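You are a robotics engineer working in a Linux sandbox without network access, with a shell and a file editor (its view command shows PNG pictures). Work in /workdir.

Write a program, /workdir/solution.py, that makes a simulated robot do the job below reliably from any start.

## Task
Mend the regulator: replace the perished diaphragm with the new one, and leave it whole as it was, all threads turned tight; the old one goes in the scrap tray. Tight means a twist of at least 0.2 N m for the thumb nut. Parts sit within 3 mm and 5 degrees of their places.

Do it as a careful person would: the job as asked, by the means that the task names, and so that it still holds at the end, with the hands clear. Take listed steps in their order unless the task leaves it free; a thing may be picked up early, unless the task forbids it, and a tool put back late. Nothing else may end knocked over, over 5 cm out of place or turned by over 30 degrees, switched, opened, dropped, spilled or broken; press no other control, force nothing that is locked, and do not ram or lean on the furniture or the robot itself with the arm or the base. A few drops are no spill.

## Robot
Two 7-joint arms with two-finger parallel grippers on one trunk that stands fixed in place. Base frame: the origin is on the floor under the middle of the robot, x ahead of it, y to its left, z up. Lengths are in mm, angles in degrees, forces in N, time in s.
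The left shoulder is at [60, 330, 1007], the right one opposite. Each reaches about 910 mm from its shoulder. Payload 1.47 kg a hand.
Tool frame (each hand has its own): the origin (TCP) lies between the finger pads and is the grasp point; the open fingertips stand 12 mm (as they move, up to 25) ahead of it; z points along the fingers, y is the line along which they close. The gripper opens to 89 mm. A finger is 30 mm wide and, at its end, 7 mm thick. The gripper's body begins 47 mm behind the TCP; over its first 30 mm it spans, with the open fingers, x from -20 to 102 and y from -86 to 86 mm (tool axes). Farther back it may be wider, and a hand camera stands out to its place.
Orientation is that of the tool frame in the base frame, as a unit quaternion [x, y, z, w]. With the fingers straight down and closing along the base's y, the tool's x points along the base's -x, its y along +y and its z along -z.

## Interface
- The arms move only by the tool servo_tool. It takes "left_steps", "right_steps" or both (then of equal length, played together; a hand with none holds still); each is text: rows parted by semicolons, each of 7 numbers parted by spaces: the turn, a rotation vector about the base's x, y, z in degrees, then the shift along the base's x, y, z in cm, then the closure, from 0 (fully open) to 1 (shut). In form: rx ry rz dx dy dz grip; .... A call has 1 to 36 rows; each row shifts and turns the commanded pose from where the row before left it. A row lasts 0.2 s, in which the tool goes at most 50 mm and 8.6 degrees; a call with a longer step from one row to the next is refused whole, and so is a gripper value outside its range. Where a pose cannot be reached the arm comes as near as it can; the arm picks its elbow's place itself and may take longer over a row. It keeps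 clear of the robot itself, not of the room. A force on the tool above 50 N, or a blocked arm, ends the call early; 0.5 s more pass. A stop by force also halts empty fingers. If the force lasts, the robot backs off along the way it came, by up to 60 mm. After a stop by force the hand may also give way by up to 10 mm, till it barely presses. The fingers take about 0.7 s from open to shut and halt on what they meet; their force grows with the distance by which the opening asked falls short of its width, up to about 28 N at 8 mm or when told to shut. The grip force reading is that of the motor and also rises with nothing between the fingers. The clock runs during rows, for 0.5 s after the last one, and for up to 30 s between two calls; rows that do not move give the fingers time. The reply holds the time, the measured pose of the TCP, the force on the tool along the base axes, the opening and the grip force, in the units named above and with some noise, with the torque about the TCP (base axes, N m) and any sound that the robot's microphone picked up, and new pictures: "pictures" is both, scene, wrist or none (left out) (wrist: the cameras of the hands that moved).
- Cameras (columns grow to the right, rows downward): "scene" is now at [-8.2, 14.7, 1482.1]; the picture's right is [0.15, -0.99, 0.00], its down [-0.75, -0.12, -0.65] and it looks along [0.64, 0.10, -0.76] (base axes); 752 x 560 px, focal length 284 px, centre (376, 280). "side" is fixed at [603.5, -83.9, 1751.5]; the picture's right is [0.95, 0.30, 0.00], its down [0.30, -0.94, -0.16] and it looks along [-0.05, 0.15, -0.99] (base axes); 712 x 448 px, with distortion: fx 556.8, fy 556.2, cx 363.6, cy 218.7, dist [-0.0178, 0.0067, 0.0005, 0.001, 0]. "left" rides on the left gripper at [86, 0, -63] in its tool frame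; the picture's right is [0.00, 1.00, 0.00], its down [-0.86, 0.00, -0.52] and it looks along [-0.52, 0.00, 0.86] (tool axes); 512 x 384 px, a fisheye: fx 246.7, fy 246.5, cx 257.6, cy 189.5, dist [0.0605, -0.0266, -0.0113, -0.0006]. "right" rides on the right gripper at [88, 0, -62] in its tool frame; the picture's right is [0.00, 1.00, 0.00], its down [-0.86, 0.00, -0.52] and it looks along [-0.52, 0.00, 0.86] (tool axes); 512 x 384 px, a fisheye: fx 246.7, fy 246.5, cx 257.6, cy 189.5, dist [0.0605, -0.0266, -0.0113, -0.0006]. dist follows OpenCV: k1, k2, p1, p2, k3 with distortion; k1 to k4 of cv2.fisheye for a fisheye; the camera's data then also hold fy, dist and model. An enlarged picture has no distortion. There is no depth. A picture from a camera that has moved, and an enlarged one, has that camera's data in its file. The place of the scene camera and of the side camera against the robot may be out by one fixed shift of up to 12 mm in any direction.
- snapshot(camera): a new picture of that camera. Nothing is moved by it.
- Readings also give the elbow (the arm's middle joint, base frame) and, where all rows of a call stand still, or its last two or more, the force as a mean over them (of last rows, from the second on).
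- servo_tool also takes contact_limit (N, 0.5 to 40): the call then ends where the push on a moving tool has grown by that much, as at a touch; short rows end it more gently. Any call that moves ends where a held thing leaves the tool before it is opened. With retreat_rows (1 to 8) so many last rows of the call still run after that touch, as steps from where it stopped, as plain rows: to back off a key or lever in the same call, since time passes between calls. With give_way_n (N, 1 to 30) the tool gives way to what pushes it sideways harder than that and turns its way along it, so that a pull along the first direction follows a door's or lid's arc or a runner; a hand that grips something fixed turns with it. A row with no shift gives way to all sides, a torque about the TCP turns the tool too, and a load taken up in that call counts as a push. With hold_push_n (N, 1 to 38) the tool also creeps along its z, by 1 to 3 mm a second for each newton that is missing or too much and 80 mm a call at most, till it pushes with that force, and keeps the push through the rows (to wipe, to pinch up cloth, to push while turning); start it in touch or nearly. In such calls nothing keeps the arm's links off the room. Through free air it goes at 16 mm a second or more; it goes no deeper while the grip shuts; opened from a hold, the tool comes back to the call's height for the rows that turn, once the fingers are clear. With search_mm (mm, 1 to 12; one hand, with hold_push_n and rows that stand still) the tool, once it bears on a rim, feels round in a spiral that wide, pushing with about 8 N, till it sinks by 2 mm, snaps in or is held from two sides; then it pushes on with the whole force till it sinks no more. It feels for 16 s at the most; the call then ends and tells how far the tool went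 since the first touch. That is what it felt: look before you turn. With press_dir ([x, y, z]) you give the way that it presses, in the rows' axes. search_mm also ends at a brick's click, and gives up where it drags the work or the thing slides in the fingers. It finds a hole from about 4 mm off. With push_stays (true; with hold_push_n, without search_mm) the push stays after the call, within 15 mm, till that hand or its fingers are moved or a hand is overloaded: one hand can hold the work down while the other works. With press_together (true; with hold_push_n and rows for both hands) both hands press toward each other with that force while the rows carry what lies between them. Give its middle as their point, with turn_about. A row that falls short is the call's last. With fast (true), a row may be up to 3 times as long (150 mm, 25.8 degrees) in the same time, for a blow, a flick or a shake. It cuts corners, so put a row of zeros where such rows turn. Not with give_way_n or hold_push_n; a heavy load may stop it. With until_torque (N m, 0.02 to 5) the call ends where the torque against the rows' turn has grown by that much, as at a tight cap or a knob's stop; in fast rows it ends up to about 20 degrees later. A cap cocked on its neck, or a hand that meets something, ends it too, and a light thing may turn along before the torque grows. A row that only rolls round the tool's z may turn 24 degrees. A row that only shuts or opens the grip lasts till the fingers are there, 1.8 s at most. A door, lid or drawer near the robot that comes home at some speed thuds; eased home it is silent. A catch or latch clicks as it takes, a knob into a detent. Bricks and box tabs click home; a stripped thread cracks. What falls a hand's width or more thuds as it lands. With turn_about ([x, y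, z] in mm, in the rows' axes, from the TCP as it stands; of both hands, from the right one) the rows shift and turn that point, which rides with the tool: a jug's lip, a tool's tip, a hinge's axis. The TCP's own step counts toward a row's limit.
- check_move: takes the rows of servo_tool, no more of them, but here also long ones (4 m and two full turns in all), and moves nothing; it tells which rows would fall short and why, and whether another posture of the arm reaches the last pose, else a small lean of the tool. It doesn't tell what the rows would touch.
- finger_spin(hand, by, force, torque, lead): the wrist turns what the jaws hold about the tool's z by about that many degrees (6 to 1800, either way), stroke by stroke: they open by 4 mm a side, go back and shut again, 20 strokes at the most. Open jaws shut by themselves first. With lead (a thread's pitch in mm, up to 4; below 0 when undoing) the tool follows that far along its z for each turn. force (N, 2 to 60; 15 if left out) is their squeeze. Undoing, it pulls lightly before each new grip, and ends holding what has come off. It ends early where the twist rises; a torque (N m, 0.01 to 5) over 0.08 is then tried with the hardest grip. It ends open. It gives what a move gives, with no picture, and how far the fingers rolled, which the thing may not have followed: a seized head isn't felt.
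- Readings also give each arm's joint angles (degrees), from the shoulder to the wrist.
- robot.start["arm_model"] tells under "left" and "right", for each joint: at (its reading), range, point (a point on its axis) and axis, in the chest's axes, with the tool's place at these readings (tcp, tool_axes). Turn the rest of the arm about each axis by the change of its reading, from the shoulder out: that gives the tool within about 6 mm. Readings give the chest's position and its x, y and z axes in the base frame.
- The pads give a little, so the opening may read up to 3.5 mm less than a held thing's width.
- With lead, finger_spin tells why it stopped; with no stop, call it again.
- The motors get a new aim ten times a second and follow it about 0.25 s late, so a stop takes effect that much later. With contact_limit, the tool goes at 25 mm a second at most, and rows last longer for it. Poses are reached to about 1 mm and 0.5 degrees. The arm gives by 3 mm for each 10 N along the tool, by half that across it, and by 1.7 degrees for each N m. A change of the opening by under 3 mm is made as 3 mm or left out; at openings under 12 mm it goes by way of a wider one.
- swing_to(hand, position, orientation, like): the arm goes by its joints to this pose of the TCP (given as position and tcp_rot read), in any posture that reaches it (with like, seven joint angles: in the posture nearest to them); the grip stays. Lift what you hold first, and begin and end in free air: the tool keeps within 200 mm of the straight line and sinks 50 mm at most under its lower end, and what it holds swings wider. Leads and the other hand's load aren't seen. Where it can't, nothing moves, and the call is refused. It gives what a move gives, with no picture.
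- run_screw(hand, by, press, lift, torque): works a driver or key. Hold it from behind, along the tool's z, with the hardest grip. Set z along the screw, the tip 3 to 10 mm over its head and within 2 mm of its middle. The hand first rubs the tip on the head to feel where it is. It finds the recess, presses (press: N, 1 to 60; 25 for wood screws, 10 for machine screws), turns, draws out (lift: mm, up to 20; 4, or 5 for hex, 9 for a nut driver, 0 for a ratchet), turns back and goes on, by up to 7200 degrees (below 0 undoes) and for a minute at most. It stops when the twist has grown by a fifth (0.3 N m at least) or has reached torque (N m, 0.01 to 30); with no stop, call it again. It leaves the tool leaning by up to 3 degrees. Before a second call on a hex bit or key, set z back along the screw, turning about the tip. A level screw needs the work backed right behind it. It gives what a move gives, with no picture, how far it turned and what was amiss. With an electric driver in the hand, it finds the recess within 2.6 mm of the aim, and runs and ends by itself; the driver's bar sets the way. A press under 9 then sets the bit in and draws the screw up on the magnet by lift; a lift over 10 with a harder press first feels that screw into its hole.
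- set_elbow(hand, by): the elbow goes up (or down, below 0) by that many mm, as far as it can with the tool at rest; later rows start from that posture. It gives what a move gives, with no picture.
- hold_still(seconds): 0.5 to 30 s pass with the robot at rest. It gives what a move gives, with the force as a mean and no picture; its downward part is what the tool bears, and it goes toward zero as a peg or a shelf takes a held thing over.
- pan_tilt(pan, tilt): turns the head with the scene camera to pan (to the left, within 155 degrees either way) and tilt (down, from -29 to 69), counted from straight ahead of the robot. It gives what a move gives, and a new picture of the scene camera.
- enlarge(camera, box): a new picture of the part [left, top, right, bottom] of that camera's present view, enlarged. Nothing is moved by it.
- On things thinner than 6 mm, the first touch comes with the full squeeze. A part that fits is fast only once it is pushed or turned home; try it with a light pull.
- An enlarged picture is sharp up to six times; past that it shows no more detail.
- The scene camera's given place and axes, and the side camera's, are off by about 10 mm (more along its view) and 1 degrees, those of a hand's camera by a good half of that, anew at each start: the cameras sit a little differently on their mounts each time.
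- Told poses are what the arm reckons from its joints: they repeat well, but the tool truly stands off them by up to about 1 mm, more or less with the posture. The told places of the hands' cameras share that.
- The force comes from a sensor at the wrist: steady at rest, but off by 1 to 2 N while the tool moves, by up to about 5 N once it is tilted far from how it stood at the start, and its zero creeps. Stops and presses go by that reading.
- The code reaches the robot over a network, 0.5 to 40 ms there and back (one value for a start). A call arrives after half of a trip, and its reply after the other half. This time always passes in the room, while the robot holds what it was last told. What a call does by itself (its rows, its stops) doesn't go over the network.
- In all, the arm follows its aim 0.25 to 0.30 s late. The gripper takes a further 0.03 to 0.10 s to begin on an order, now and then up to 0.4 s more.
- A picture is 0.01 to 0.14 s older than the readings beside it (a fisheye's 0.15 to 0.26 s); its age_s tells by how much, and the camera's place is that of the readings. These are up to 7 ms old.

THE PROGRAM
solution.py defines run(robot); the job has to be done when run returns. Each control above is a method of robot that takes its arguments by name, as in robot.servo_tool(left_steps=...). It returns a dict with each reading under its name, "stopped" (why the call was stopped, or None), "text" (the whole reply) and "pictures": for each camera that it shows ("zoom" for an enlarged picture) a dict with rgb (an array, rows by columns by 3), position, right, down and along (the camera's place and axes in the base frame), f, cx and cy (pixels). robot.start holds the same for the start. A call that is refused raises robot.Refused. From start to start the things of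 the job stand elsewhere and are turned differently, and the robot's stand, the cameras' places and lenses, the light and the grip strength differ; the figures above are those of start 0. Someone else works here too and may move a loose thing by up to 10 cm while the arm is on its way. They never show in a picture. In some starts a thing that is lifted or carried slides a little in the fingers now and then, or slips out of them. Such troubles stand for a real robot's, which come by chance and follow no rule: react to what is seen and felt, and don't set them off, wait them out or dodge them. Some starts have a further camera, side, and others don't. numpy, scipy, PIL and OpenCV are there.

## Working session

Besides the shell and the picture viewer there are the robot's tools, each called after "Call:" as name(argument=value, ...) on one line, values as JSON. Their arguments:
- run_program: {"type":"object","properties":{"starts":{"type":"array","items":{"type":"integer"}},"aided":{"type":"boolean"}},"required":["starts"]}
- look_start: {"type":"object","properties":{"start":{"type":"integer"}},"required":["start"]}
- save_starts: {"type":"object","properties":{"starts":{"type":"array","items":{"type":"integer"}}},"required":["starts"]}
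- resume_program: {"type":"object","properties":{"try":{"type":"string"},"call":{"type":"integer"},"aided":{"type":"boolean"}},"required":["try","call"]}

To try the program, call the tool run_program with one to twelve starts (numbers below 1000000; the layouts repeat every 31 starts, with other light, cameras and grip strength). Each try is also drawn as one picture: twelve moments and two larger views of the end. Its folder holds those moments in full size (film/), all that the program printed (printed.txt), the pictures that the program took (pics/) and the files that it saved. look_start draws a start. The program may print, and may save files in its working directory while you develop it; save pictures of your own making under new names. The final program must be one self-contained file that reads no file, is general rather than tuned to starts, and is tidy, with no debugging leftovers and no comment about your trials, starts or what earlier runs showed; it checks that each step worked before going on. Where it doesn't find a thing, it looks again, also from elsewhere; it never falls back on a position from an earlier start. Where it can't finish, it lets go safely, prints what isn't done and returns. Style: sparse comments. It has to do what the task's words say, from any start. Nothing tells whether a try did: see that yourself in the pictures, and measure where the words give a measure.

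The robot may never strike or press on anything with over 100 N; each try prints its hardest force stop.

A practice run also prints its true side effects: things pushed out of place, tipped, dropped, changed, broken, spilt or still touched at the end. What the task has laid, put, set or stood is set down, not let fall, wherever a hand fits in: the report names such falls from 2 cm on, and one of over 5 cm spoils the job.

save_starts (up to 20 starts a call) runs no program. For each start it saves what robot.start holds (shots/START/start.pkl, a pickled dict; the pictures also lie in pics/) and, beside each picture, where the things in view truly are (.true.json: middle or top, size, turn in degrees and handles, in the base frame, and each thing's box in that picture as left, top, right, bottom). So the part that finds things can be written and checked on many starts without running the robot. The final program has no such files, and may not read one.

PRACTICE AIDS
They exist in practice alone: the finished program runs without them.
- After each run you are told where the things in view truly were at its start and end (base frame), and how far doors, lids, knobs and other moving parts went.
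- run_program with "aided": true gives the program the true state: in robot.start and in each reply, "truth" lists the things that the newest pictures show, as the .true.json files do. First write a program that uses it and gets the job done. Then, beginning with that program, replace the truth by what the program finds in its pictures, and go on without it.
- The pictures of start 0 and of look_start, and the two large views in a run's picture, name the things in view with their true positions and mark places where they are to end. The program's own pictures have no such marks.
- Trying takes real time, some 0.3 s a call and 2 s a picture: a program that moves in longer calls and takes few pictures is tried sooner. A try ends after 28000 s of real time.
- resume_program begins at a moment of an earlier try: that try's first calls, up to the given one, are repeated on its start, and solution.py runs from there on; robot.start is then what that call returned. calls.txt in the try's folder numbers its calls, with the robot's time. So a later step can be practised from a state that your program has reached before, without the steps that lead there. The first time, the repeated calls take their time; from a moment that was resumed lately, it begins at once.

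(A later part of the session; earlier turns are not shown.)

```bash
cd /workdir; cat src/a_geom.py src/b_shapes.py src/c_vision.py
```

```text
"""Replaces the diaphragm of the water regulator."""
import math
from collections import namedtuple
from functools import cached_property, lru_cache
from itertools import cycle

import cv2
import numpy as np
from scipy.optimize import least_squares
from scipy.spatial.transform import Rotation

UP = np.array([0., 0., 1.])


class Trouble(Exception):
    """A step did not go as it should."""


# Poses are 4 x 4 matrices in mm; angles are in degrees.

def pose(at=(0, 0, 0), turn=(0, 0, 0)):
    m = np.eye(4)
    m[:3, :3] = Rotation.from_rotvec(np.array(turn, float), degrees=True).as_matrix()
    m[:3, 3] = at
    return m


def flat(at, yaw=0.):
    return pose(at, (0, 0, yaw))


def hand_pose(at, yaw, lean=0.):
    """Fingers down; at yaw 0 the hand camera is on the robot's side, and a lean raises it."""
    return flat(at, yaw) @ pose(turn=(0, 180 + lean, 0))


def place_of(m):
    return m[:3, 3].copy()


def shifted(m, by):
    return pose(by) @ m


def turned(m, turn, about=None):
    about = place_of(m) if about is None else np.asarray(about)
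    return pose(about, turn) @ pose(-about) @ m


def backed_off(tool, by):
    return tool @ pose((0, 0, -by))


def apply(m, points):
    return np.asarray(points, float) @ m[:3, :3].T + m[:3, 3]


def inverse(m):
    return np.linalg.inv(m)


def turn_between(a, b):
    return Rotation.from_matrix(b[:3, :3] @ a[:3, :3].T).as_rotvec(degrees=True)


def wrap(angle, period=360):
    return (angle + period / 2) % period - period / 2


def yaw_of(m):
    return math.degrees(math.atan2(m[1, 0], m[0, 0]))


def hand_yaw(m):
    return np.degrees(np.arctan2(-m[..., 0, 1], m[..., 1, 1]))


def tilt_of(m):
    return math.degrees(math.acos(np.clip(m[2, 2], -1, 1)))


def heading(yaw):
    return np.array([math.cos(math.radians(yaw)), math.sin(math.radians(yaw)), 0.])


def apart(a, b):
    return float(np.linalg.norm(np.asarray(a)[:2] - np.asarray(b)[:2]))


def circle(count):
    angles = np.linspace(0, 2 * np.pi, count, endpoint=False)
    return np.c_[np.cos(angles), np.sin(angles), np.zeros(count)]


class Shape:
    """Convex prisms, and the points that show as edges; those with a normal show only on the contour."""

    def __init__(self):
        self.points, self.tangents, self.normals = np.zeros((3, 0, 3))
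        self.solids, self.corners = [], []

    def _edges(self, points, heights, tangents, normals=(0, 0, 0)):
        for z in heights:
            self.points = np.vstack([self.points, points + UP * z])
            self.tangents = np.vstack([self.tangents, np.broadcast_to(tangents, points.shape)])
            self.normals = np.vstack([self.normals, np.broadcast_to(normals, points.shape)])
        return self

    def ring(self, radius, *heights, x=0.):
        out = circle(int(24 + 2 * radius))
        return self._edges(out * radius + [x, 0, 0], heights, np.cross(UP, out))

    def contour(self, radius, low, high):
        return self._edges(circle(48) * radius, np.arange(low, high, 0.8), UP, circle(48))

    def outline(self, corners, *heights, skip=4.):
        corners = np.c_[corners, np.zeros(len(corners))]
        for a, b in zip(corners, np.roll(corners, -1, 0)):
            length = np.linalg.norm(b - a)
            steps = np.linspace(skip, length - skip, int(length / 2.5))[:, None]
            self._edges(a + steps * (b - a) / length, heights, (b - a) / length)
        return self

    def prism(self, corners, low, high):
        corners = np.array(corners, float)
        normals = (np.roll(corners, -1, 0) - corners)[:, ::-1] * [1, -1]
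        normals /= np.linalg.norm(normals, axis=1)[:, None]
        sides = np.c_[normals, np.zeros(len(normals)), (normals * corners).sum(1)]
        self.solids.append(np.vstack([sides, [0, 0, 1, high], [0, 0, -1, -low]]))
        self.corners.append(np.vstack([np.c_[corners, np.full(len(corners), z)] for z in (low, high)]))
        return self

    def cylinder(self, radius, low, high, x=0.):
        return self.prism(circle(24)[:, :2] * radius * 1.008 + [x, 0], low, high)

    def add(self, other, at=np.eye(4)):
        self.points = np.vstack([self.points, apply(at, other.points)])
        self.corners += [apply(at, corners) for corners in other.corners]
        self.tangents = np.vstack([self.tangents, other.tangents @ at[:3, :3].T])
        self.normals = np.vstack([self.normals, other.normals @ at[:3, :3].T])
        for planes in other.solids:
            normals = planes[:, :3] @ at[:3, :3].T
            self.solids.append(np.c_[normals, planes[:, 3] + normals @ at[:3, 3]])
        return self

    def narrowed(self, factor):
        shape, scale = Shape(), np.array([1, factor, 1])
        shape.points, shape.tangents, shape.normals = self.points * scale, self.tangents * scale, self.normals
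        shape.solids = [planes / [*scale, 1] for planes in self.solids]
        return shape

    def lowest(self, at):
        return apply(at, np.vstack(self.corners))[:, 2].min()

    def hides(self, eye, points):
        hidden = np.zeros(len(points), bool)
        for planes in self.solids:
            inside = planes[:, 3] - 0.25 - points @ planes[:, :3].T
            rate = (eye - points) @ planes[:, :3].T + 1e-9
            t = inside / rate
            enter = np.where(rate < 0, t, 0).max(1)
            leave = np.where(rate > 0, t, 1).min(1)
            hidden |= enter < leave
        return hidden

    def gaps(self, points):
        """How far each point stays from the solids; heights are well known, so a gap on top counts fourfold."""
        return np.min([((points @ planes[:, :3].T - planes[:, 3]) * (1 + 3 * np.maximum(planes[:, 2], 0) ** 2)).max(1)
                       for planes in self.solids], 0)

    def gap(self, points):
        return self.gaps(points).min()


def box(x0, x1, y0, y1):
    return [(x1, y0), (x1, y1), (x0, y1), (x0, y0)]


# The parts, each with its foot at z = 0.
FLANGE = 8.
TRAY_FLOOR = 4.
STUD_X = 44.
OCTAGON = [(57, -11.3), (57, 11.3), (16.2, 32), (-16.2, 32), (-57, 11.3), (-57, -11.3), (-16.2, -32), (16.2, -32)]
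NUT = Shape().ring(12.25, 16).ring(3.25, 16).cylinder(13, 6, 16).cylinder(6.7, 0, 6)
NUT_ALL_ROUND = (Shape().ring(12.25, 16).ring(12.55, 6.1).contour(12.8, 7.5, 15).cylinder(12.2, 6.3, 16)
                 .ring(3.25, 0, 16).ring(6.5, 0, 5.9).contour(6.6, 1.2, 5.5).cylinder(6.3, 0, 6.3))
COVER = (Shape().outline(OCTAGON, 0, FLANGE).prism(OCTAGON, 0, FLANGE)
         .ring(3.5, FLANGE, x=STUD_X).ring(3.5, FLANGE, x=-STUD_X)
         .ring(17, 24).cylinder(17, FLANGE, 24).ring(14, 28).cylinder(14, 24, 28))
COVER_ALL_ROUND = Shape().add(COVER).ring(3.5, 0, x=STUD_X).ring(3.5, 0, x=-STUD_X)
DIAPHRAGM = (Shape().ring(25.5, 1, 4.4).ring(21.9, 4.9).cylinder(25.5, 1, 2.5)
             .ring(10.1, 5.7).cylinder(10, 0, 5.7).ring(5.5, 22).cylinder(6, 0, 21))
TRAY = (Shape().outline(box(-65, 65, -55, 55), 28, skip=12).outline(box(-62, 62, -52, 52), 28, skip=12)
        .prism(box(-65, -59, -55, 55), 0, 28).prism(box(59, 65, -55, 55), 0, 28)
        .prism(box(-65, 65, -55, -49), 0, 28).prism(box(-65, 65, 49, 55), 0, 28)
        .prism(box(-65, 65, -55, 55), 0, TRAY_FLOOR))

# The regulator and what is round it, from the middle of the face on which the cover rests; x points to the inlet.
SEAT_HEIGHT = 60.
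BOARD_TOP = -42.
RECESS_DEPTH = 5.
STUD_TOP = 17.8
PITCH = 1.
WHOLE = Shape().add(COVER).add(NUT, pose((STUD_X, 0, FLANGE))).add(NUT, pose((-STUD_X, 0, FLANGE)))
BOARD = Shape().prism(box(-89.5, 110.5, -50, 50), -SEAT_HEIGHT, BOARD_TOP)
PIPES = Shape().prism(box(-68, 90, -14, 14), BOARD_TOP, -12)
BODY = (Shape().add(BOARD).add(PIPES).prism(OCTAGON, BOARD_TOP, 0)
        .cylinder(4, 0, STUD_TOP, x=STUD_X).cylinder(4, 0, STUD_TOP, x=-STUD_X))
CARDS = Shape().add(Shape().prism(box(0, 200, -900, 900), -100, 400), pose((0, 0, -SEAT_HEIGHT), (0, 18, 0)))
CARDS_BEHIND = 112.
WORK_AREA = np.array([(-190, -700), (150, 410)])

FULL_WIDTH = 89.


def tip_ahead(width):
    return float(np.interp(width, [0, 12, 26, 40, 60, FULL_WIDTH], [24.2, 25, 24.9, 24, 20.9, 12]))


def finger_boxes(width):
    """The fingers as boxes (x0, x1, y0, y1, z0, z1) in the tool frame."""
    tip, half, boxes = tip_ahead(width), width / 2, []
    for thick, z0, z1 in ((8, tip - 14, tip), (15, tip - 34, tip - 14), (32, tip - 48, tip - 34), (52, -65, tip - 48)):
        boxes += [(-15.5, 15.5, half - 0.7, half + thick, z0, z1), (-15.5, 15.5, -half - thick, 0.7 - half, z0, z1)]
    return boxes


def fingers(width):
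    shape = Shape()
    for x0, x1, y0, y1, z0, z1 in finger_boxes(width):
        shape.prism(box(x0 - 0.5, x1 + 0.5, y0, y1), z0, z1 + 1)
    return shape


@lru_cache
def hand_points(width):
    """Points on the fingers, the palm, the wrist and the camera, closer together toward the tips."""
    rest = [(-25, 30, -55, 55, -100, -42), (-45, 45, -60, 60, -300, -100), (60, 104, -18, 18, -120, -47)]
    points = []
    for bounds in np.reshape(finger_boxes(width) + rest, (-1, 3, 2)):
        spacing = 4 + 0.12 * (tip_ahead(width) - bounds[2, 1])
        lines = [np.linspace(low, high, 2 + int((high - low) / spacing)) for low, high in bounds]
        cells = np.stack(np.meshgrid(*lines), -1).reshape(-1, 3)
        points.append(cells[((cells == bounds[:, 0]) | (cells == bounds[:, 1])).any(1)])
    return np.vstack(points)

# Colours as log(red / green), log(blue / green), once the bench's paint is brought to its own.
TINTS = {'bench': (-0.09, -0.25), 'grey': (0.01, -0.05), 'dun': (0.09, -0.17), 'wood': (0.26, -0.42),
         'brass': (0.21, -0.8), 'blue': (-0.33, 0.38), 'red': (0.9, -0.22)}


class View:
    """A picture and its camera; mount corrects the camera's told place."""

    def __init__(self, picture, mount=None):
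        self.picture = picture
        self.rgb = picture['rgb']
        self.told = np.eye(4)
        self.told[:3] = np.array([picture[k] for k in ('right', 'down', 'along', 'position')]).T
        self.mount = np.eye(4) if mount is None else mount
        self.fingers, self.lookalikes = Shape(), Shape()

    @property
    def camera(self):
        return self.told @ self.mount

    @property
    def eye(self):
        return place_of(self.camera)

    @cached_property
    def lab(self):
        return cv2.GaussianBlur(cv2.cvtColor(self.rgb.astype(np.float32) / 255, cv2.COLOR_RGB2Lab), (0, 0), 1.0)

    @cached_property
    def tints(self):
        """For each pixel, 1 in the layer of the nearest tint."""
        level = np.log(cv2.GaussianBlur(self.rgb.astype(np.float32), (0, 0), 1.0) + 8)
        ratio = level[..., [0, 2]] - level[..., [1]]
        green = -ratio.mean(2)
        paint = (green > 0.11) & (green < 0.28) & (ratio[..., 0] < 0) & (ratio[..., 1] > -0.45)
        if paint.mean() > 0.02:
            ratio += TINTS['bench'] - np.median(ratio[paint], 0)
        nearest = np.linalg.norm(ratio[:, :, None] - list(TINTS.values()), axis=3).argmin(2)
        return {name: (nearest == i).astype(np.float32) for i, name in enumerate(TINTS)}

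    def tinted(self, points, **weights):
        pixels = self.pixels(points)
        layer = sum(weight * self.tints[name] for name, weight in weights.items())
        beyond = self.eye + 1.2 * (points.reshape(-1, 3) - self.eye)
        hidden = self.fingers.hides(self.eye, beyond) | self.lookalikes.hides(self.eye, beyond)
        return sample(layer, pixels) * (self.shows(pixels) & ~hidden.reshape(points.shape[:-1]))

    def pixels(self, points, camera=None):
        camera = self.camera if camera is None else camera
        x, y, z = np.moveaxis((np.asarray(points, float) - camera[:3, 3]) @ camera[:3, :3], -1, 0)
        p = self.picture
        if p.get('model') == 'fisheye':
            r = np.hypot(x, y) + 1e-9
            angle = np.minimum(np.arctan2(r, z), 1.4)
            scale = angle * np.polyval([*p['dist'][::-1], 1], angle ** 2) / r
        else:
            scale = 1 / np.maximum(z, 1e-3)
        return np.stack([p['f'] * x * scale + p['cx'] - 0.5,
                         p.get('fy', p['f']) * y * scale + p['cy'] - 0.5], -1)

    def shows(self, pixels, margin=2):
        size = np.array(self.rgb.shape[1::-1])
        return ((pixels > margin) & (pixels < size - 1 - margin)).all(-1)

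    def pixels_per_mm(self, point):
        return self.picture['f'] / np.linalg.norm(point - self.eye)

    def edges(self, shape, at):
        """The shape's visible edge points, their pixels and their normals in the picture."""
        points = apply(at, shape.points)
        pixels = self.pixels(points)
        along = self.pixels(apply(at, shape.points + 0.1 * shape.tangents)) - pixels
        normals = along[:, ::-1] * [1, -1] / (np.linalg.norm(along, axis=1)[:, None] + 1e-9)
        seen = self.shows(pixels) & ~self.fingers.hides(self.eye, points)
        eye = apply(inverse(at), self.eye)
        seen &= ~shape.hides(eye, shape.points)
        seen &= np.abs(((eye - shape.points) * shape.normals).sum(1)) < 0.065 * np.linalg.norm(eye[:2])
        return shape.points[seen], pixels[seen], normals[seen]

    def nearest_edges(self, pixels, normals, window):
        """Offset and contrast of the strongest colour step along each normal."""
        steps = np.arange(-math.ceil(window) - 2, math.ceil(window) + 2.1, 0.5)
        profile = sample(self.lab, pixels[:, None] + normals[:, None] * steps[:, None])
        slope = np.linalg.norm(profile[:, 4:] - profile[:, :-4], axis=2) / 2
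        steps = steps[2:-2]
        peak = np.zeros_like(slope)
        peak[:, 1:-1] = slope[:, 1:-1] * ((slope[:, 1:-1] >= slope[:, :-2]) & (slope[:, 1:-1] >= slope[:, 2:]))
        best = np.clip((peak * np.exp(-0.5 * (steps / window) ** 2)).argmax(1), 1, len(steps) - 2)
        rows = np.arange(len(best))
        a, b, c = (slope[rows, best + k] for k in (-1, 0, 1))
        fine = np.clip(0.5 * (a - c) / np.minimum(a - 2 * b + c, -1e-6), -1, 1)
        return steps[best] + 0.5 * fine, peak[rows, best]


def sample(image, pixels):
    return cv2.remap(image, pixels.astype(np.float32), None, cv2.INTER_LINEAR, borderMode=cv2.BORDER_REPLICATE)


def nudged(m, change, axes):
    """m shifted and turned about its own origin by six numbers given along axes."""
    return shifted(turned(m, axes @ change[3:]), axes @ change[:3])


def fit(shape, start, views, freedom, windows=(2.5, 1.2, 0.7), axes=np.eye(3), mount_freedom=(0,) * 6):
    """Fits a shape's pose, and perhaps the camera mount, to the edges in the views.

    freedom tells how far each of the six numbers may be off. Returns the pose and the
    share of the visible edge points that lie on an edge of the pictures.
    """
    spread = np.array([*freedom, *mount_freedom], float)
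    free = spread > 0
    mount = views[0].mount

    def unpack(x):
        change = np.zeros(12)
        change[free] = x * spread[free]
        return nudged(start, change[:6], axes), mount @ pose(change[6:9], change[9:])

    def misses(x):
        at, new_mount = unpack(x)
        return np.concatenate([((view.pixels(apply(at, points), view.told @ new_mount) - goals) * normals).sum(1)
                               for view, points, goals, normals in matches])

    x, at, support = np.zeros(free.sum()), start, 0.
    for window in windows:
        matches, contrast = [], []
        for view in views:
            points, pixels, normals = view.edges(shape, at)
            if len(points) < 20:
                return start, 0.
            scale = view.pixels_per_mm(place_of(at))
            offsets, strength = view.nearest_edges(pixels, normals, max(window * scale, 2.))
            matches.append((view, points, pixels + normals * offsets[:, None], normals / scale))
            contrast.append(strength)
        contrast = np.concatenate(contrast)
        weight = np.clip((contrast - 0.5) / 2.5, 0, 1)
        for _ in range(3):
            trust = weight / np.sqrt(1 + (misses(x) / (0.25 * window)) ** 2) / 0.5
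            x = least_squares(lambda x: np.r_[misses(x) * trust, x], x, method='lm', max_nfev=60).x
        at, new_mount = unpack(x)
        for view in views:
            view.mount = new_mount
        support = float(np.mean((np.abs(misses(x)) < 0.5) & (contrast > 1.2)))
    return at, support


def scan(shape, guesses, view, radius, step=1.):
    """Slides each guess about horizontally; returns the pose that lies best on edges."""
    scale = view.pixels_per_mm(place_of(guesses[0]))
    blur = max(0.5 * step * scale, 0.6)
    smooth = cv2.GaussianBlur(view.lab, (0, 0), blur)
    gy, gx = np.gradient(smooth, axis=(0, 1))
    tensor = np.dstack([(gx * gx).sum(2), (gx * gy).sum(2), (gy * gy).sum(2)]) * (1 + blur ** 2)
    line = np.arange(-radius, radius + step / 2, step)
    shifts = np.array([(x, y, 0) for x in line for y in line if math.hypot(x, y) <= radius + step])
    best, best_score = guesses[0], -1.
    for guess in guesses:
        points, _, n = view.edges(shape, guess)
        if len(points) < 20:
            continue
        pixels = view.pixels(apply(guess, points) + shifts[:, None])
        xx, xy, yy = np.moveaxis(sample(tensor, pixels), -1, 0)
        across = xx * n[:, 0] ** 2 + 2 * xy * n[:, 0] * n[:, 1] + yy * n[:, 1] ** 2
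        score = (across ** 2 / (xx + yy + 1e-6) / (xx + yy + 20) * view.shows(pixels)).mean(1)
        if score.max() > best_score:
            best, best_score = shifted(guess, shifts[score.argmax()]), score.max()
    return best


def grid(centre, half, cell):
    line = np.arange(-half, half + cell / 2, cell)
    return centre + np.stack(np.meshgrid(line, line, [0], indexing='ij'), -1)[:, :, 0]


def disc_mean(values, inner, outer):
    line = np.arange(-int(outer), int(outer) + 1)
    radius = np.hypot(line, line[:, None])
    kernel = ((radius >= inner) & (radius <= outer)).astype(np.float32)
    return cv2.filter2D(values, -1, kernel / kernel.sum(), borderType=cv2.BORDER_CONSTANT)


def sightings(view, part, centre, half):
    """Rough poses of the part, at the height of centre, by its colour; the likeliest comes first."""
    points = grid(centre + UP * part.waist, half + 2 * part.radius, part.radius / 10)
    own = view.tinted(points, **part.tints)
    around = view.tinted(points, bench=1, **{k: 0.5 for k in ('wood', 'blue') if k not in part.tints})
    score = disc_mean(own, 0, 9) * disc_mean(around, 13, 18) * (1 - disc_mean(own, 13, 18))
    found = []
    while score.max() > 0.03 and len(found) < 4:
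        distance = np.linalg.norm(points - points[np.unravel_index(score.argmax(), score.shape)], axis=2)
        cells = points[(distance < 1.2 * part.radius) & (own > 0.5)]
        score[distance < 2.1 * part.radius] = 0
        if len(cells) > 5:
            x, y = np.linalg.eigh(np.cov(cells[:, :2].T))[1][:, 1]
            found.append(flat(cells.mean(0) - UP * part.waist, math.degrees(math.atan2(y, x))))
    return found


def locate(view, shape, guess, freedom, radius=9, depths=(0,), yaws=(0,)):
    """Searches round the guess, also along the line of sight, and fits the best match."""
    ray = place_of(guess) - view.eye
    guesses = [turned(shifted(guess, ray / ray[2] * depth), UP * yaw) for depth in depths for yaw in yaws]
    return fit(shape, scan(shape, guesses, view, radius), [view], freedom)


def colour_share(view, part, at):
    """How much of the part's visible face has the part's colour."""
    points = apply(at, circle(36) * min(0.65 * part.radius, 24) + UP * part.waist)[None]
    return view.tinted(points, **part.tints).sum() / max(view.tinted(points, **dict.fromkeys(TINTS, 1)).sum(), 1)


def silhouette_scores(view, part, poses, centre, middles):
    """How well the part's colour fills its silhouette, for each turn in poses and each of the middles."""
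    distance = np.linalg.norm(centre - view.eye)
    ahead = (centre - view.eye) / distance
    axes = np.linalg.svd([ahead])[2][1:]
    cell = part.radius / 14

    def cells(points):
        return (points - view.eye) @ axes.T * (distance / cell / ((points - view.eye) @ ahead))[:, None]

    spots = cells(middles)
    half = int(np.abs(spots).max()) + 2
    line = cell * np.arange(-half - 20, half + 21)
    points = centre + line[None, :, None] * axes[0] + line[:, None, None] * axes[1]
    signed = view.tinted(points, **{name: part.tints.get(name, -0.5) for name in TINTS}).astype(np.float32)
    scores = []
    for m in poses:
        mask = np.zeros((41, 41), np.uint8)
        for corners in part.coloured:
            outline = 16 * (cells(centre + (corners - UP * part.waist) @ m[:3, :3].T) + 20)
            cv2.fillConvexPoly(mask, cv2.convexHull(outline.astype(np.int32)), 255, cv2.LINE_AA, 4)
        filled = cv2.matchTemplate(signed, (cv2.GaussianBlur(mask, (0, 0), 0.7) / np.float32(255)) ** 6, cv2.TM_CCORR)
        scores.append(sample(filled, spots.reshape(-1, round(len(spots) ** (1 / 3)), 2) + half).ravel())
    return np.array(scores) / (np.pi * 14 ** 2)


def silhouette_poses(views, part, centre):
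    """The poses, however the part may lie, that best fill its patches of colour in the views."""
    spins = (0,) if part.is_round else range(0, 180, 12)
    poses = np.array([flat((0, 0, 0), azimuth) @ pose(turn=(0, tilt, 0)) @ flat((0, 0, 0), spin)
                      for tilt in range(0, 181, 15) for spin in spins
                      for azimuth in np.linspace(0, 360, 1 + int(24 * math.sin(math.radians(tilt))), endpoint=False)])
    for tried, reach, count in ((poses[::len(poses) // 60], 36, 25), (poses, 3 + part.radius / 4, 11)):
        offsets = np.stack(np.meshgrid(*[np.linspace(-reach, reach, count)] * 3), -1).reshape(-1, 3)
        scores = sum(silhouette_scores(view, part, tried, centre, centre + offsets) for view in views)
        scores -= (offsets ** 2).sum(1) / 70 ** 2
        middles = centre + offsets[scores.argmax(1)]
        centre = middles[scores.max(1).argmax()]
    best = []
    for index in np.argsort(-scores.max(1)):
        m = poses[index]
        if len(best) < 30 and scores[index].max() > 0.15 and all(m[:3, 2] @ other[:3, 2] < 0.95 for other in best):
            best.append(shifted(m, middles[index] - part.middle(m)))
    return best


def best_pose(views, part, rough):
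    """The part's pose near a rough one, standing or not, from two views; also how well it fits."""
    mount, tilt = views[0].mount, 10 if part.grips else 0

    def refined(guess):
        for view in views:
            view.mount = mount
        at, support = fit(part.all_round, guess, views, (4, 4, 4, tilt, tilt, 0 if part.is_round else 6),
                          (4, 2.5, 1.2, 0.7), guess[:3, :3], (1.5, 0, 0, 0, 0, 0))
        return at, support * min(1., max(colour_share(view, part, at) for view in views) / 0.6)

    def merit(found):
        """A pose that explains more edges counts for more."""
        return (found[1] - 0.4) * sum(len(view.edges(part.all_round, found[0])[0]) for view in views)

    yaws = (0,) if part.is_round else range(0, 180, 5)
    guesses = [scan(part.shape, [flat(place_of(rough), yaw) for yaw in yaws], views[0], 36, 1 + part.radius / 60)]
    if part.grips:
        guesses += silhouette_poses(views, part, part.middle(rough))
    best = []
    for keep in (4, 2, 1):
        best = sorted([*best, *map(refined, guesses)], key=merit, reverse=True)[:keep]
        if keep == 4: DEV.log('   hypotheses', [(round(tilt_of(at)), round(float(s), 2)) for at, s in best])  #D
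        guesses = [at for at, _ in best]
        if keep == 4 and part.grips:
            guesses += [at @ pose(UP * 2 * part.disc, (180, 0, 0)) for at in guesses]
    return best[0]
```

```bash
cd /workdir; cat src/d_arm.py src/e_plan.py
```

```text
WRIST_BEHIND, WRIST_ASIDE, ARM_LENGTH = 247., 76., 648.
WORK_POSTURE = (20, 25, 0, 100, 0, 75, -80)
REST_POSTURE = (-20, -38, 15, 127, 9, 90, -158)


class Arm:
    """Tracks one arm's commanded pose (aim) and measured pose (at)."""

    def __init__(self, robot, side):
        self.robot, self.side = robot, side
        self.sign = 1 if side == 'left' else -1
        self.shoulder = np.array([60., 330. * self.sign, 1007.])
        self.read(robot.start)
        self.aim = self.at
        self.opening = self.width
        self.lens = robot.start['pictures'][side]
        self.camera_in_tool = inverse(self.at) @ View(self.lens).told
        self.mount = np.eye(4)
        self.seat = None
        self.held = self.in_hand = self.held_width = None

    def read(self, reply):
        self.at = np.eye(4)
        self.at[:3, :3] = Rotation.from_quat(reply[f'{self.side}_tcp_rot']).as_matrix()
        self.at[:3, 3] = reply[f'{self.side}_position']
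        self.width = reply[f'{self.side}_width']
        self.force = np.array(reply[f'{self.side}_force'])
        self.joints = reply[f'{self.side}_joint angles']
        self.stopped = reply['stopped'] or ''
        self.fell_short = 'out of reach' in reply['text']

    def take(self, reply):
        """Reads the reply to a move, and notices a lost load."""
        self.read(reply)
        if self.stopped or self.fell_short:
            self.aim = self.at
        if self.held and (self.width < self.held_width - 5 or 'left the tool' in self.stopped):
            part, self.held = self.held, None
            part.at, part.astray = self.at @ self.in_hand, True
            raise Trouble(f'the {part.name} slipped out of the fingers')

    def wrist_yaw(self, tools):
        return (self.sign * hand_yaw(tools) + 30) % 360 - 30

    def wrist_turns_to(self, tools):
        """The wrist's stop lies where the hand camera points back at the shoulder."""
        wrist = tools[..., :3, 3] - WRIST_BEHIND * tools[..., :3, 2] - self.shoulder
        inward = np.degrees(np.arctan2(-self.sign * wrist[..., 1], wrist[..., 0]))
        yaws = self.wrist_yaw(tools)
        return (yaws > np.clip(28 - inward, -20, 29)) & (yaws < 280)

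    def yaw_along(self, yaw):
        """Of the two hand yaws along that line, the one that suits the wrist."""
        return 115 * self.sign + wrap(yaw - 115 * self.sign, 180)

    def reaches(self, tools, spare=0.):
        along = tools[..., :3, 2]
        wrist = tools[..., :3, 3] - WRIST_BEHIND * along - self.shoulder
        ahead = (wrist * along).sum(-1)
        aside = np.sqrt((wrist ** 2).sum(-1) - ahead ** 2)
        return np.hypot(ahead, aside - WRIST_ASIDE) < ARM_LENGTH - spare

    def drawn_in(self, tool, spare=3.):
        """The nearest pose toward the shoulder that the arm reaches."""
        for share in np.linspace(0, 0.5, 200):
            nearer = shifted(tool, (self.shoulder - place_of(tool)) * [share, share, 0])
            if self.reaches(nearer, spare):
                break
        return nearer

    def swing(self, goal, posture):
        reply = self.robot.swing_to(hand=self.side, position=place_of(goal).tolist(), like=list(posture),
                                    orientation=Rotation.from_matrix(goal[:3, :3]).as_quat().tolist())
        self.aim = goal
        self.take(reply)
        if self.stopped:
            raise Trouble(f'the {self.side} arm was {self.stopped}')

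    def draw_elbow_in(self):
        """Keeps the elbow within the width of the shoulders, since a wall may stand beside the robot."""
        self.swing(self.at, REST_POSTURE)

    def rest(self):
        self.swing(hand_pose((350, 320 * self.sign, 1100), 30 * self.sign), REST_POSTURE)

    def follow(self, steps, **options):
        """Plays (pose, opening) steps, one to a row; tells whether all were played."""
        for first in range(0, len(steps), 36):
            aim, rows = self.aim, []
            for goal, opening in steps[first:first + 36]:
                # The robot keeps two decimals of a row, so the aim is tracked with just those.
                row = np.round([*turn_between(aim, goal), *(place_of(goal) - place_of(aim)) / 10,
                                np.clip(1 - opening / FULL_WIDTH, 0, 1)], 2)
                aim = shifted(turned(aim, row[:3]), 10 * row[3:6])
                rows.append(' '.join(f'{value:.2f}' for value in row))
            reply = self.robot.servo_tool(**{f'{self.side}_steps': '; '.join(rows)}, **options)
            self.aim, self.opening = aim, opening
            self.take(reply)
            if self.stopped or self.fell_short:
                return False
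        return True

    def line(self, goals, step, turn=8., opening=None, start=None):
        steps = []
        start = self.aim if start is None else start
        opening = self.opening if opening is None else opening
        for goal in goals:
            shift, rotation = place_of(goal) - place_of(start), turn_between(start, goal)
            count = max(1, math.ceil(max(np.linalg.norm(shift) / step, np.linalg.norm(rotation) / turn)))
            steps += [(shifted(turned(start, rotation * k), shift * k), opening)
                      for k in np.arange(1, count + 1) / count]
            start = goal
        return steps

    def move(self, *goals, opening=None, step=None):
        """Moves through free air and comes to rest."""
        steps = self.line(goals, step or (25 if self.held else 45), opening=None if self.held else opening)
        self.follow(steps + steps[-1:] * 2)
        if self.stopped or np.linalg.norm(place_of(self.at) - place_of(goals[-1])) > 6:
            self.aim = self.at
            raise Trouble(f'the {self.side} arm did not get to its goal')
        # Part of each miss is a lasting offset of the command: allow for it from here on.
        miss = place_of(self.at) - place_of(self.aim)
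        self.aim = shifted(turned(self.aim, 0.4 * turn_between(self.aim, self.at)), 0.4 * miss)

    def settle(self, goal):
        for _ in range(4):
            self.move(goal)
            if apart(place_of(self.at), place_of(goal)) < 0.3:
                break

    def raised(self, tool, height):
        return self.drawn_in(shifted(tool, UP * max(height - tool[2, 3], 0)))

    def travel(self, goal, height, opening=None):
        """Moves to the goal, keeping above that height on the way across."""
        leaning = min(tilt_of(self.aim), tilt_of(goal)) < 170
        start, end = (self.raised(tool, height + 45 * leaning) for tool in (self.aim, goal))
        if opening is not None and self.aim[2, 3] < height - 3:
            self.move(start)
        way = [start, end, goal]
        yaws = self.wrist_yaw(np.array([start, end]))
        if np.ptp(yaws) > (60 if leaning else 140):
            way.insert(1, self.drawn_in(hand_pose((place_of(start) + place_of(end)) / 2, self.sign * yaws.mean())))
        self.move(*way, opening=opening)

    def feel(self, goal, limit=3., step=2.):
        """Moves slowly toward the goal; tells whether it touched something on the way."""
        start = self.aim
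        steps = self.line([goal], step)
        if self.follow(steps + steps[-1:], contact_limit=limit):
            return False
        if 'line' in self.stopped:
            way = place_of(goal) - place_of(start)
            self.aim = shifted(goal, way * (place_of(self.at) - place_of(goal)).dot(way) / way.dot(way))
        return True

    def press(self, force, **options):
        """Pushes along the fingers; then sets the commanded pose, which the push leaves open, to the true one."""
        self.follow([(self.aim, self.opening)] * 3, hold_push_n=force, **options)
        self.swing(self.at, self.joints)

    def jaws(self, opening):
        self.held = None
        self.follow([(self.aim, opening)])

    def regrip(self, goal, opening):
        """The steps that open the fingers, go to the goal and shut them."""
        back = self.line([goal], 1.2, 22.6, opening)
        return [(self.aim, opening)] + back + back[-1:] + [(goal, 0.)]

    def stroke(self, start, end, opening, turn, **options):
        """Takes a new grip at start and turns to end; tells whether it got there."""
        ahead = self.line([end], 1.2, turn, 0., start)
        return self.follow(self.regrip(start, opening) + ahead + ahead[-1:], **options)

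    def eased(self, tool):
        """The pose shifted a little the way that the hand is pushed sideways."""
        return shifted(tool, np.clip(0.08 * self.force, -0.6, 0.6) * [1, 1, 0])

    def look(self, point=None, size=None):
        """A picture from the hand: all that it sees, or a square of that size round the point."""
        if point is None:
            picture = self.robot.snapshot(camera=self.side)['pictures'][self.side]
        else:
            camera = self.at @ self.camera_in_tool @ self.mount
            half = np.clip(0.5 * size * self.lens['f'] / np.linalg.norm(point - place_of(camera)), 45, 170)
            bounds = np.array(self.lens['rgb'].shape[1::-1])
            centre = np.clip(View(self.lens).pixels(point, camera), half, bounds - half)
            frame = [int(v) for v in (*(centre - half), *(centre + half))]
            picture = self.robot.enlarge(camera=self.side, box=frame)['pictures']['zoom']
        view = View(picture, self.mount)
        view.fingers.add(fingers(self.width), self.at)
        DEV.picture(self, view)  #D
        return view


BITES = ((0, 8), (0, 4), (-6, 6), (6, 6), (-6, 4), (6, 4), (-11, 4), (11, 4))
NOMINAL_SEAT = (650., 0., 800.)
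Grasp = namedtuple('Grasp', 'tool width square cost')


class Part:
    """A loose thing. Its colour shows at the height waist; grips are (width, height), the usual one first."""

    def __init__(self, name, shape, tints, radius, waist, grips=(), all_round=None, is_round=True, soft=False):
        self.name, self.shape, self.tints = name, shape, tints
        self.radius, self.waist, self.grips = radius, waist, grips
        self.is_round, self.soft = is_round, soft
        self.height = shape.points[:, 2].max()
        self.disc = max(shape.corners, key=lambda corners: corners[:, 0].max())[:, 2].mean()
        self.all_round = all_round or shape
        self.coloured = shape.corners
        self.at = None
        self.astray = self.undisturbed = False
        self.homes, self.axes, self.tried = {}, {}, []

    def middle(self, at=None):
        return apply(self.at if at is None else at, UP * self.waist)

    @cached_property
    def holds(self):
        """Tool poses on the part, with their widths and costs; the first is the square one."""
        ways = [(hand_pose(UP * height, 0, lean) @ pose((aside, 0, depth - tip_ahead(width))), width,
                 10 + 0.5 * abs(lean) + abs(aside) + abs(depth - 8) + 15 * rank)
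                for rank, (width, height) in enumerate(self.grips)
                for lean in wrap(np.arange(0, 360, 10)) for aside, depth in BITES]
        tools, widths, costs = (np.array(column) for column in zip(*ways))
        costs[0] = 0
        return tools, widths, costs

    @property
    def width(self):
        return self.grips[0][0]

    @property
    def hold(self):
        """The TCP's height over the foot in the square grasp."""
        return self.holds[0][0, 2, 3]

    def landing(self, in_hand, width):
        """How badly the part, held so, can be stood up on the origin, and the tool pose for it at yaw 0."""
        options = []
        for lean in range(-35, 56, 5):
            tool = hand_pose((0, 0, 0), 0, lean)
            at = tool @ in_hand
            foot = self.shape.lowest(at)
            low = min(foot, (hand_points(width) @ tool[2, :3]).min() - 1)
            cost = tilt_of(at) + 3 * (foot - low) + 0.2 * abs(lean)
            options.append((cost, shifted(tool, -np.array([*self.middle(at)[:2], low]))))
        return min(options, key=lambda option: option[0])


class Workplace:
    """What is known of the things, and how a hand can get at them."""

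    def __init__(self):
        self.nuts = [Part('thumb nut', NUT, {'brass': 1}, 13, 12, [(26, 11), (26, 7.5)], NUT_ALL_ROUND) for _ in range(2)]
        self.cover = Part('cover', COVER, {'blue': 1}, 57, 10, [(34, 19), (64, 4)], COVER_ALL_ROUND, is_round=False)
        self.old, self.new = (Part(name, DIAPHRAGM, tints, 25.5, 5, [(12, 17), (51, 3)], soft=True) for name, tints in
                              (('old diaphragm', {'dun': 1, 'grey': 0.7}), ('new diaphragm', {'red': 1})))
        self.new.coloured = Shape().cylinder(25.5, 1, 4.4).corners
        self.tray = Part('scrap tray', TRAY, {'grey': 1, 'dun': 1}, 80, 18, is_round=False)
        self.things = [*self.nuts, self.cover, self.old, self.new, self.tray]
        self.seat = flat(NOMINAL_SEAT, 90)

    @property
    def bench(self):
        return self.seat[2, 3] - SEAT_HEIGHT

    @property
    def clear(self):
        """The TCP's height at which a held part passes over the regulator."""
        return self.seat[2, 3] + 70

    def on_bench(self, point):
        return np.array([point[0], point[1], self.bench])

    def in_work_area(self, point):
        offset = (point - place_of(self.seat))[:2]
        return ((offset > WORK_AREA[0]) & (offset < WORK_AREA[1])).all()

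    def home(self, part, arm):
        """The part's place in the regulator as that arm's camera measures it."""
        if arm in part.homes:
            return part.homes[arm]
        if part in self.nuts:
            return arm.seat @ pose((STUD_X * (1 - 2 * self.nuts.index(part)), 0, FLANGE))
        return arm.seat @ pose(UP * (0 if part is self.cover else -RECESS_DEPTH))

    def on_regulator(self, point):
        return BOARD.gap(apply(inverse(self.seat), [self.on_bench(point) + UP])) < 0

    def on_stud(self, at):
        x, y, z = apply(inverse(self.seat), place_of(at))
        return math.hypot(abs(x) - STUD_X, y) < 6 and z > -4 and tilt_of(at) < 15

    def in_tray(self, at):
        x, y, z = apply(inverse(self.tray.at), place_of(at))
        return abs(x) < 50 and abs(y) < 40 and z < 30

    def at_rest(self, part, at):
        """The measured pose, set level if it nearly is, and onto the surface that it nearly touches."""
        middle, tilt = part.middle(at), tilt_of(at)
        if abs(wrap(tilt, 180)) < 5 + 60 / part.radius:
            yaw = yaw_of(self.seat if part.is_round else at)
            at = flat(middle, yaw) @ pose(turn=(180 * (tilt > 90), 0, 0)) @ pose(UP * -part.waist)
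        elif part.is_round:
            at = flat(place_of(at), math.degrees(math.atan2(at[1, 2], at[0, 2]))) @ pose(turn=(0, tilt, 0))
        if self.on_regulator(middle):
            level = self.seat[2, 3] + BOARD_TOP
        else:
            level = self.bench + TRAY_FLOOR * (part is not self.tray and not self.tray.astray and self.in_tray(at))
        gap = part.shape.lowest(at) - level
        return shifted(at, UP * -gap) if gap < 5 else at

    def cards(self, behind=0.):
        ahead = wrap(yaw_of(self.seat) - 90, 180)
        return Shape().add(CARDS, flat(place_of(self.seat), ahead) @ pose((max(CARDS_BEHIND, behind), 0, 0)))

    def others(self, part):
        return [other for other in self.things if other is not part and other.at is not None and not other.astray]

    def obstacles(self, part, at):
        shape = self.cards(at[0, 3] + part.radius - self.seat[0, 3]).add(BODY, self.seat)
        for other in self.others(part):
            shape.add(other.shape, other.at)
        return shape

    def grasp(self, arm, part, at, square=False, anyhow=False):
        """The best way for that arm to take the part at that pose, or None; anyhow takes it as if it stood upright."""
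        if part in self.nuts and self.on_stud(at):
            tool = hand_pose(apply(at, UP * part.hold), arm.yaw_along(yaw_of(self.seat)))
            return Grasp(tool, part.width, True, 0) if arm.reaches(shifted(tool, UP * 10)) else None
        holds, widths, costs = (column[:1 if square else None] for column in part.holds)
        spins = np.arange(0, 360, 15)
        frame = flat(part.middle(at) - UP * part.waist, yaw_of(at)) if anyhow else at
        tools = np.array([frame @ flat((0, 0, 0), spin) for spin in spins])[:, None] @ holds
        lean = np.degrees(np.arccos(np.clip(-tools[..., 2, 2], -1, 1)))
        roll = np.degrees(np.arcsin(np.clip(np.abs(tools[..., 2, 1]), 0, 1)))
        costs = costs + 0.05 * np.abs(arm.wrist_yaw(tools) - 90) + 0.2 * lean + 0.7 * roll
        if not part.is_round:
            costs += 0.15 * np.abs(wrap(spins, 180))[:, None]
        for failed in part.tried:
            costs += 8 * ((tools[..., :3, :3] * failed[:3, :3]).sum((2, 3)) > 2.85)
        costs[(lean > 58) | (roll > 30) | ~arm.wrist_turns_to(tools) | ~arm.reaches(shifted(tools, UP * 25))] = np.inf
        obstacles, best = self.obstacles(part, at), None
        for spin, hold in zip(*np.unravel_index(np.argsort(costs, axis=None), costs.shape)):
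            cost, tool, width = costs[spin, hold], tools[spin, hold], widths[hold]
            if cost >= (best.cost if best else np.inf):
                break
            points = apply(backed_off(tool, tip_ahead(width + 12) - tip_ahead(width)), hand_points(width + 12))
            room = 4 * (points[:, 2].min() - self.bench)
            if room > 2.5 and part.shape.gap(apply(inverse(at), points)) > 2.5:
                room = min(room, obstacles.gap(points), 12)
                if room > 2.5:
                    cost += (12 - room) * (1 + 5 * len(part.tried))
                    cost += part.landing(inverse(tool) @ at, width)[0] if hold and not anyhow else 0
                    if not best or cost < best.cost:
                        best = Grasp(tool, width, hold == 0 and tilt_of(at) < 1, cost)
        return best

    def placing(self, arm, part, spot, in_hand, width):
        """A tool pose that stands the held part on the spot with room round the hand, or None."""
        base = part.landing(in_hand, width)[1]
        if part.is_round:
            yaws = [arm.sign * yaw for yaw in sorted(range(30, 280, 15), key=lambda yaw: abs(yaw - 90))]
        else:
            yaws = [arm.yaw_along(yaw_of(spot) - yaw_of(base @ in_hand))]
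        obstacles = self.obstacles(part, spot)
        for yaw in yaws:
            tool = flat(place_of(spot), yaw) @ base
            if arm.reaches(shifted(tool, UP * 35), 4) and obstacles.gap(apply(tool, hand_points(width + 12))) > 9:
                return tool
        return None
```

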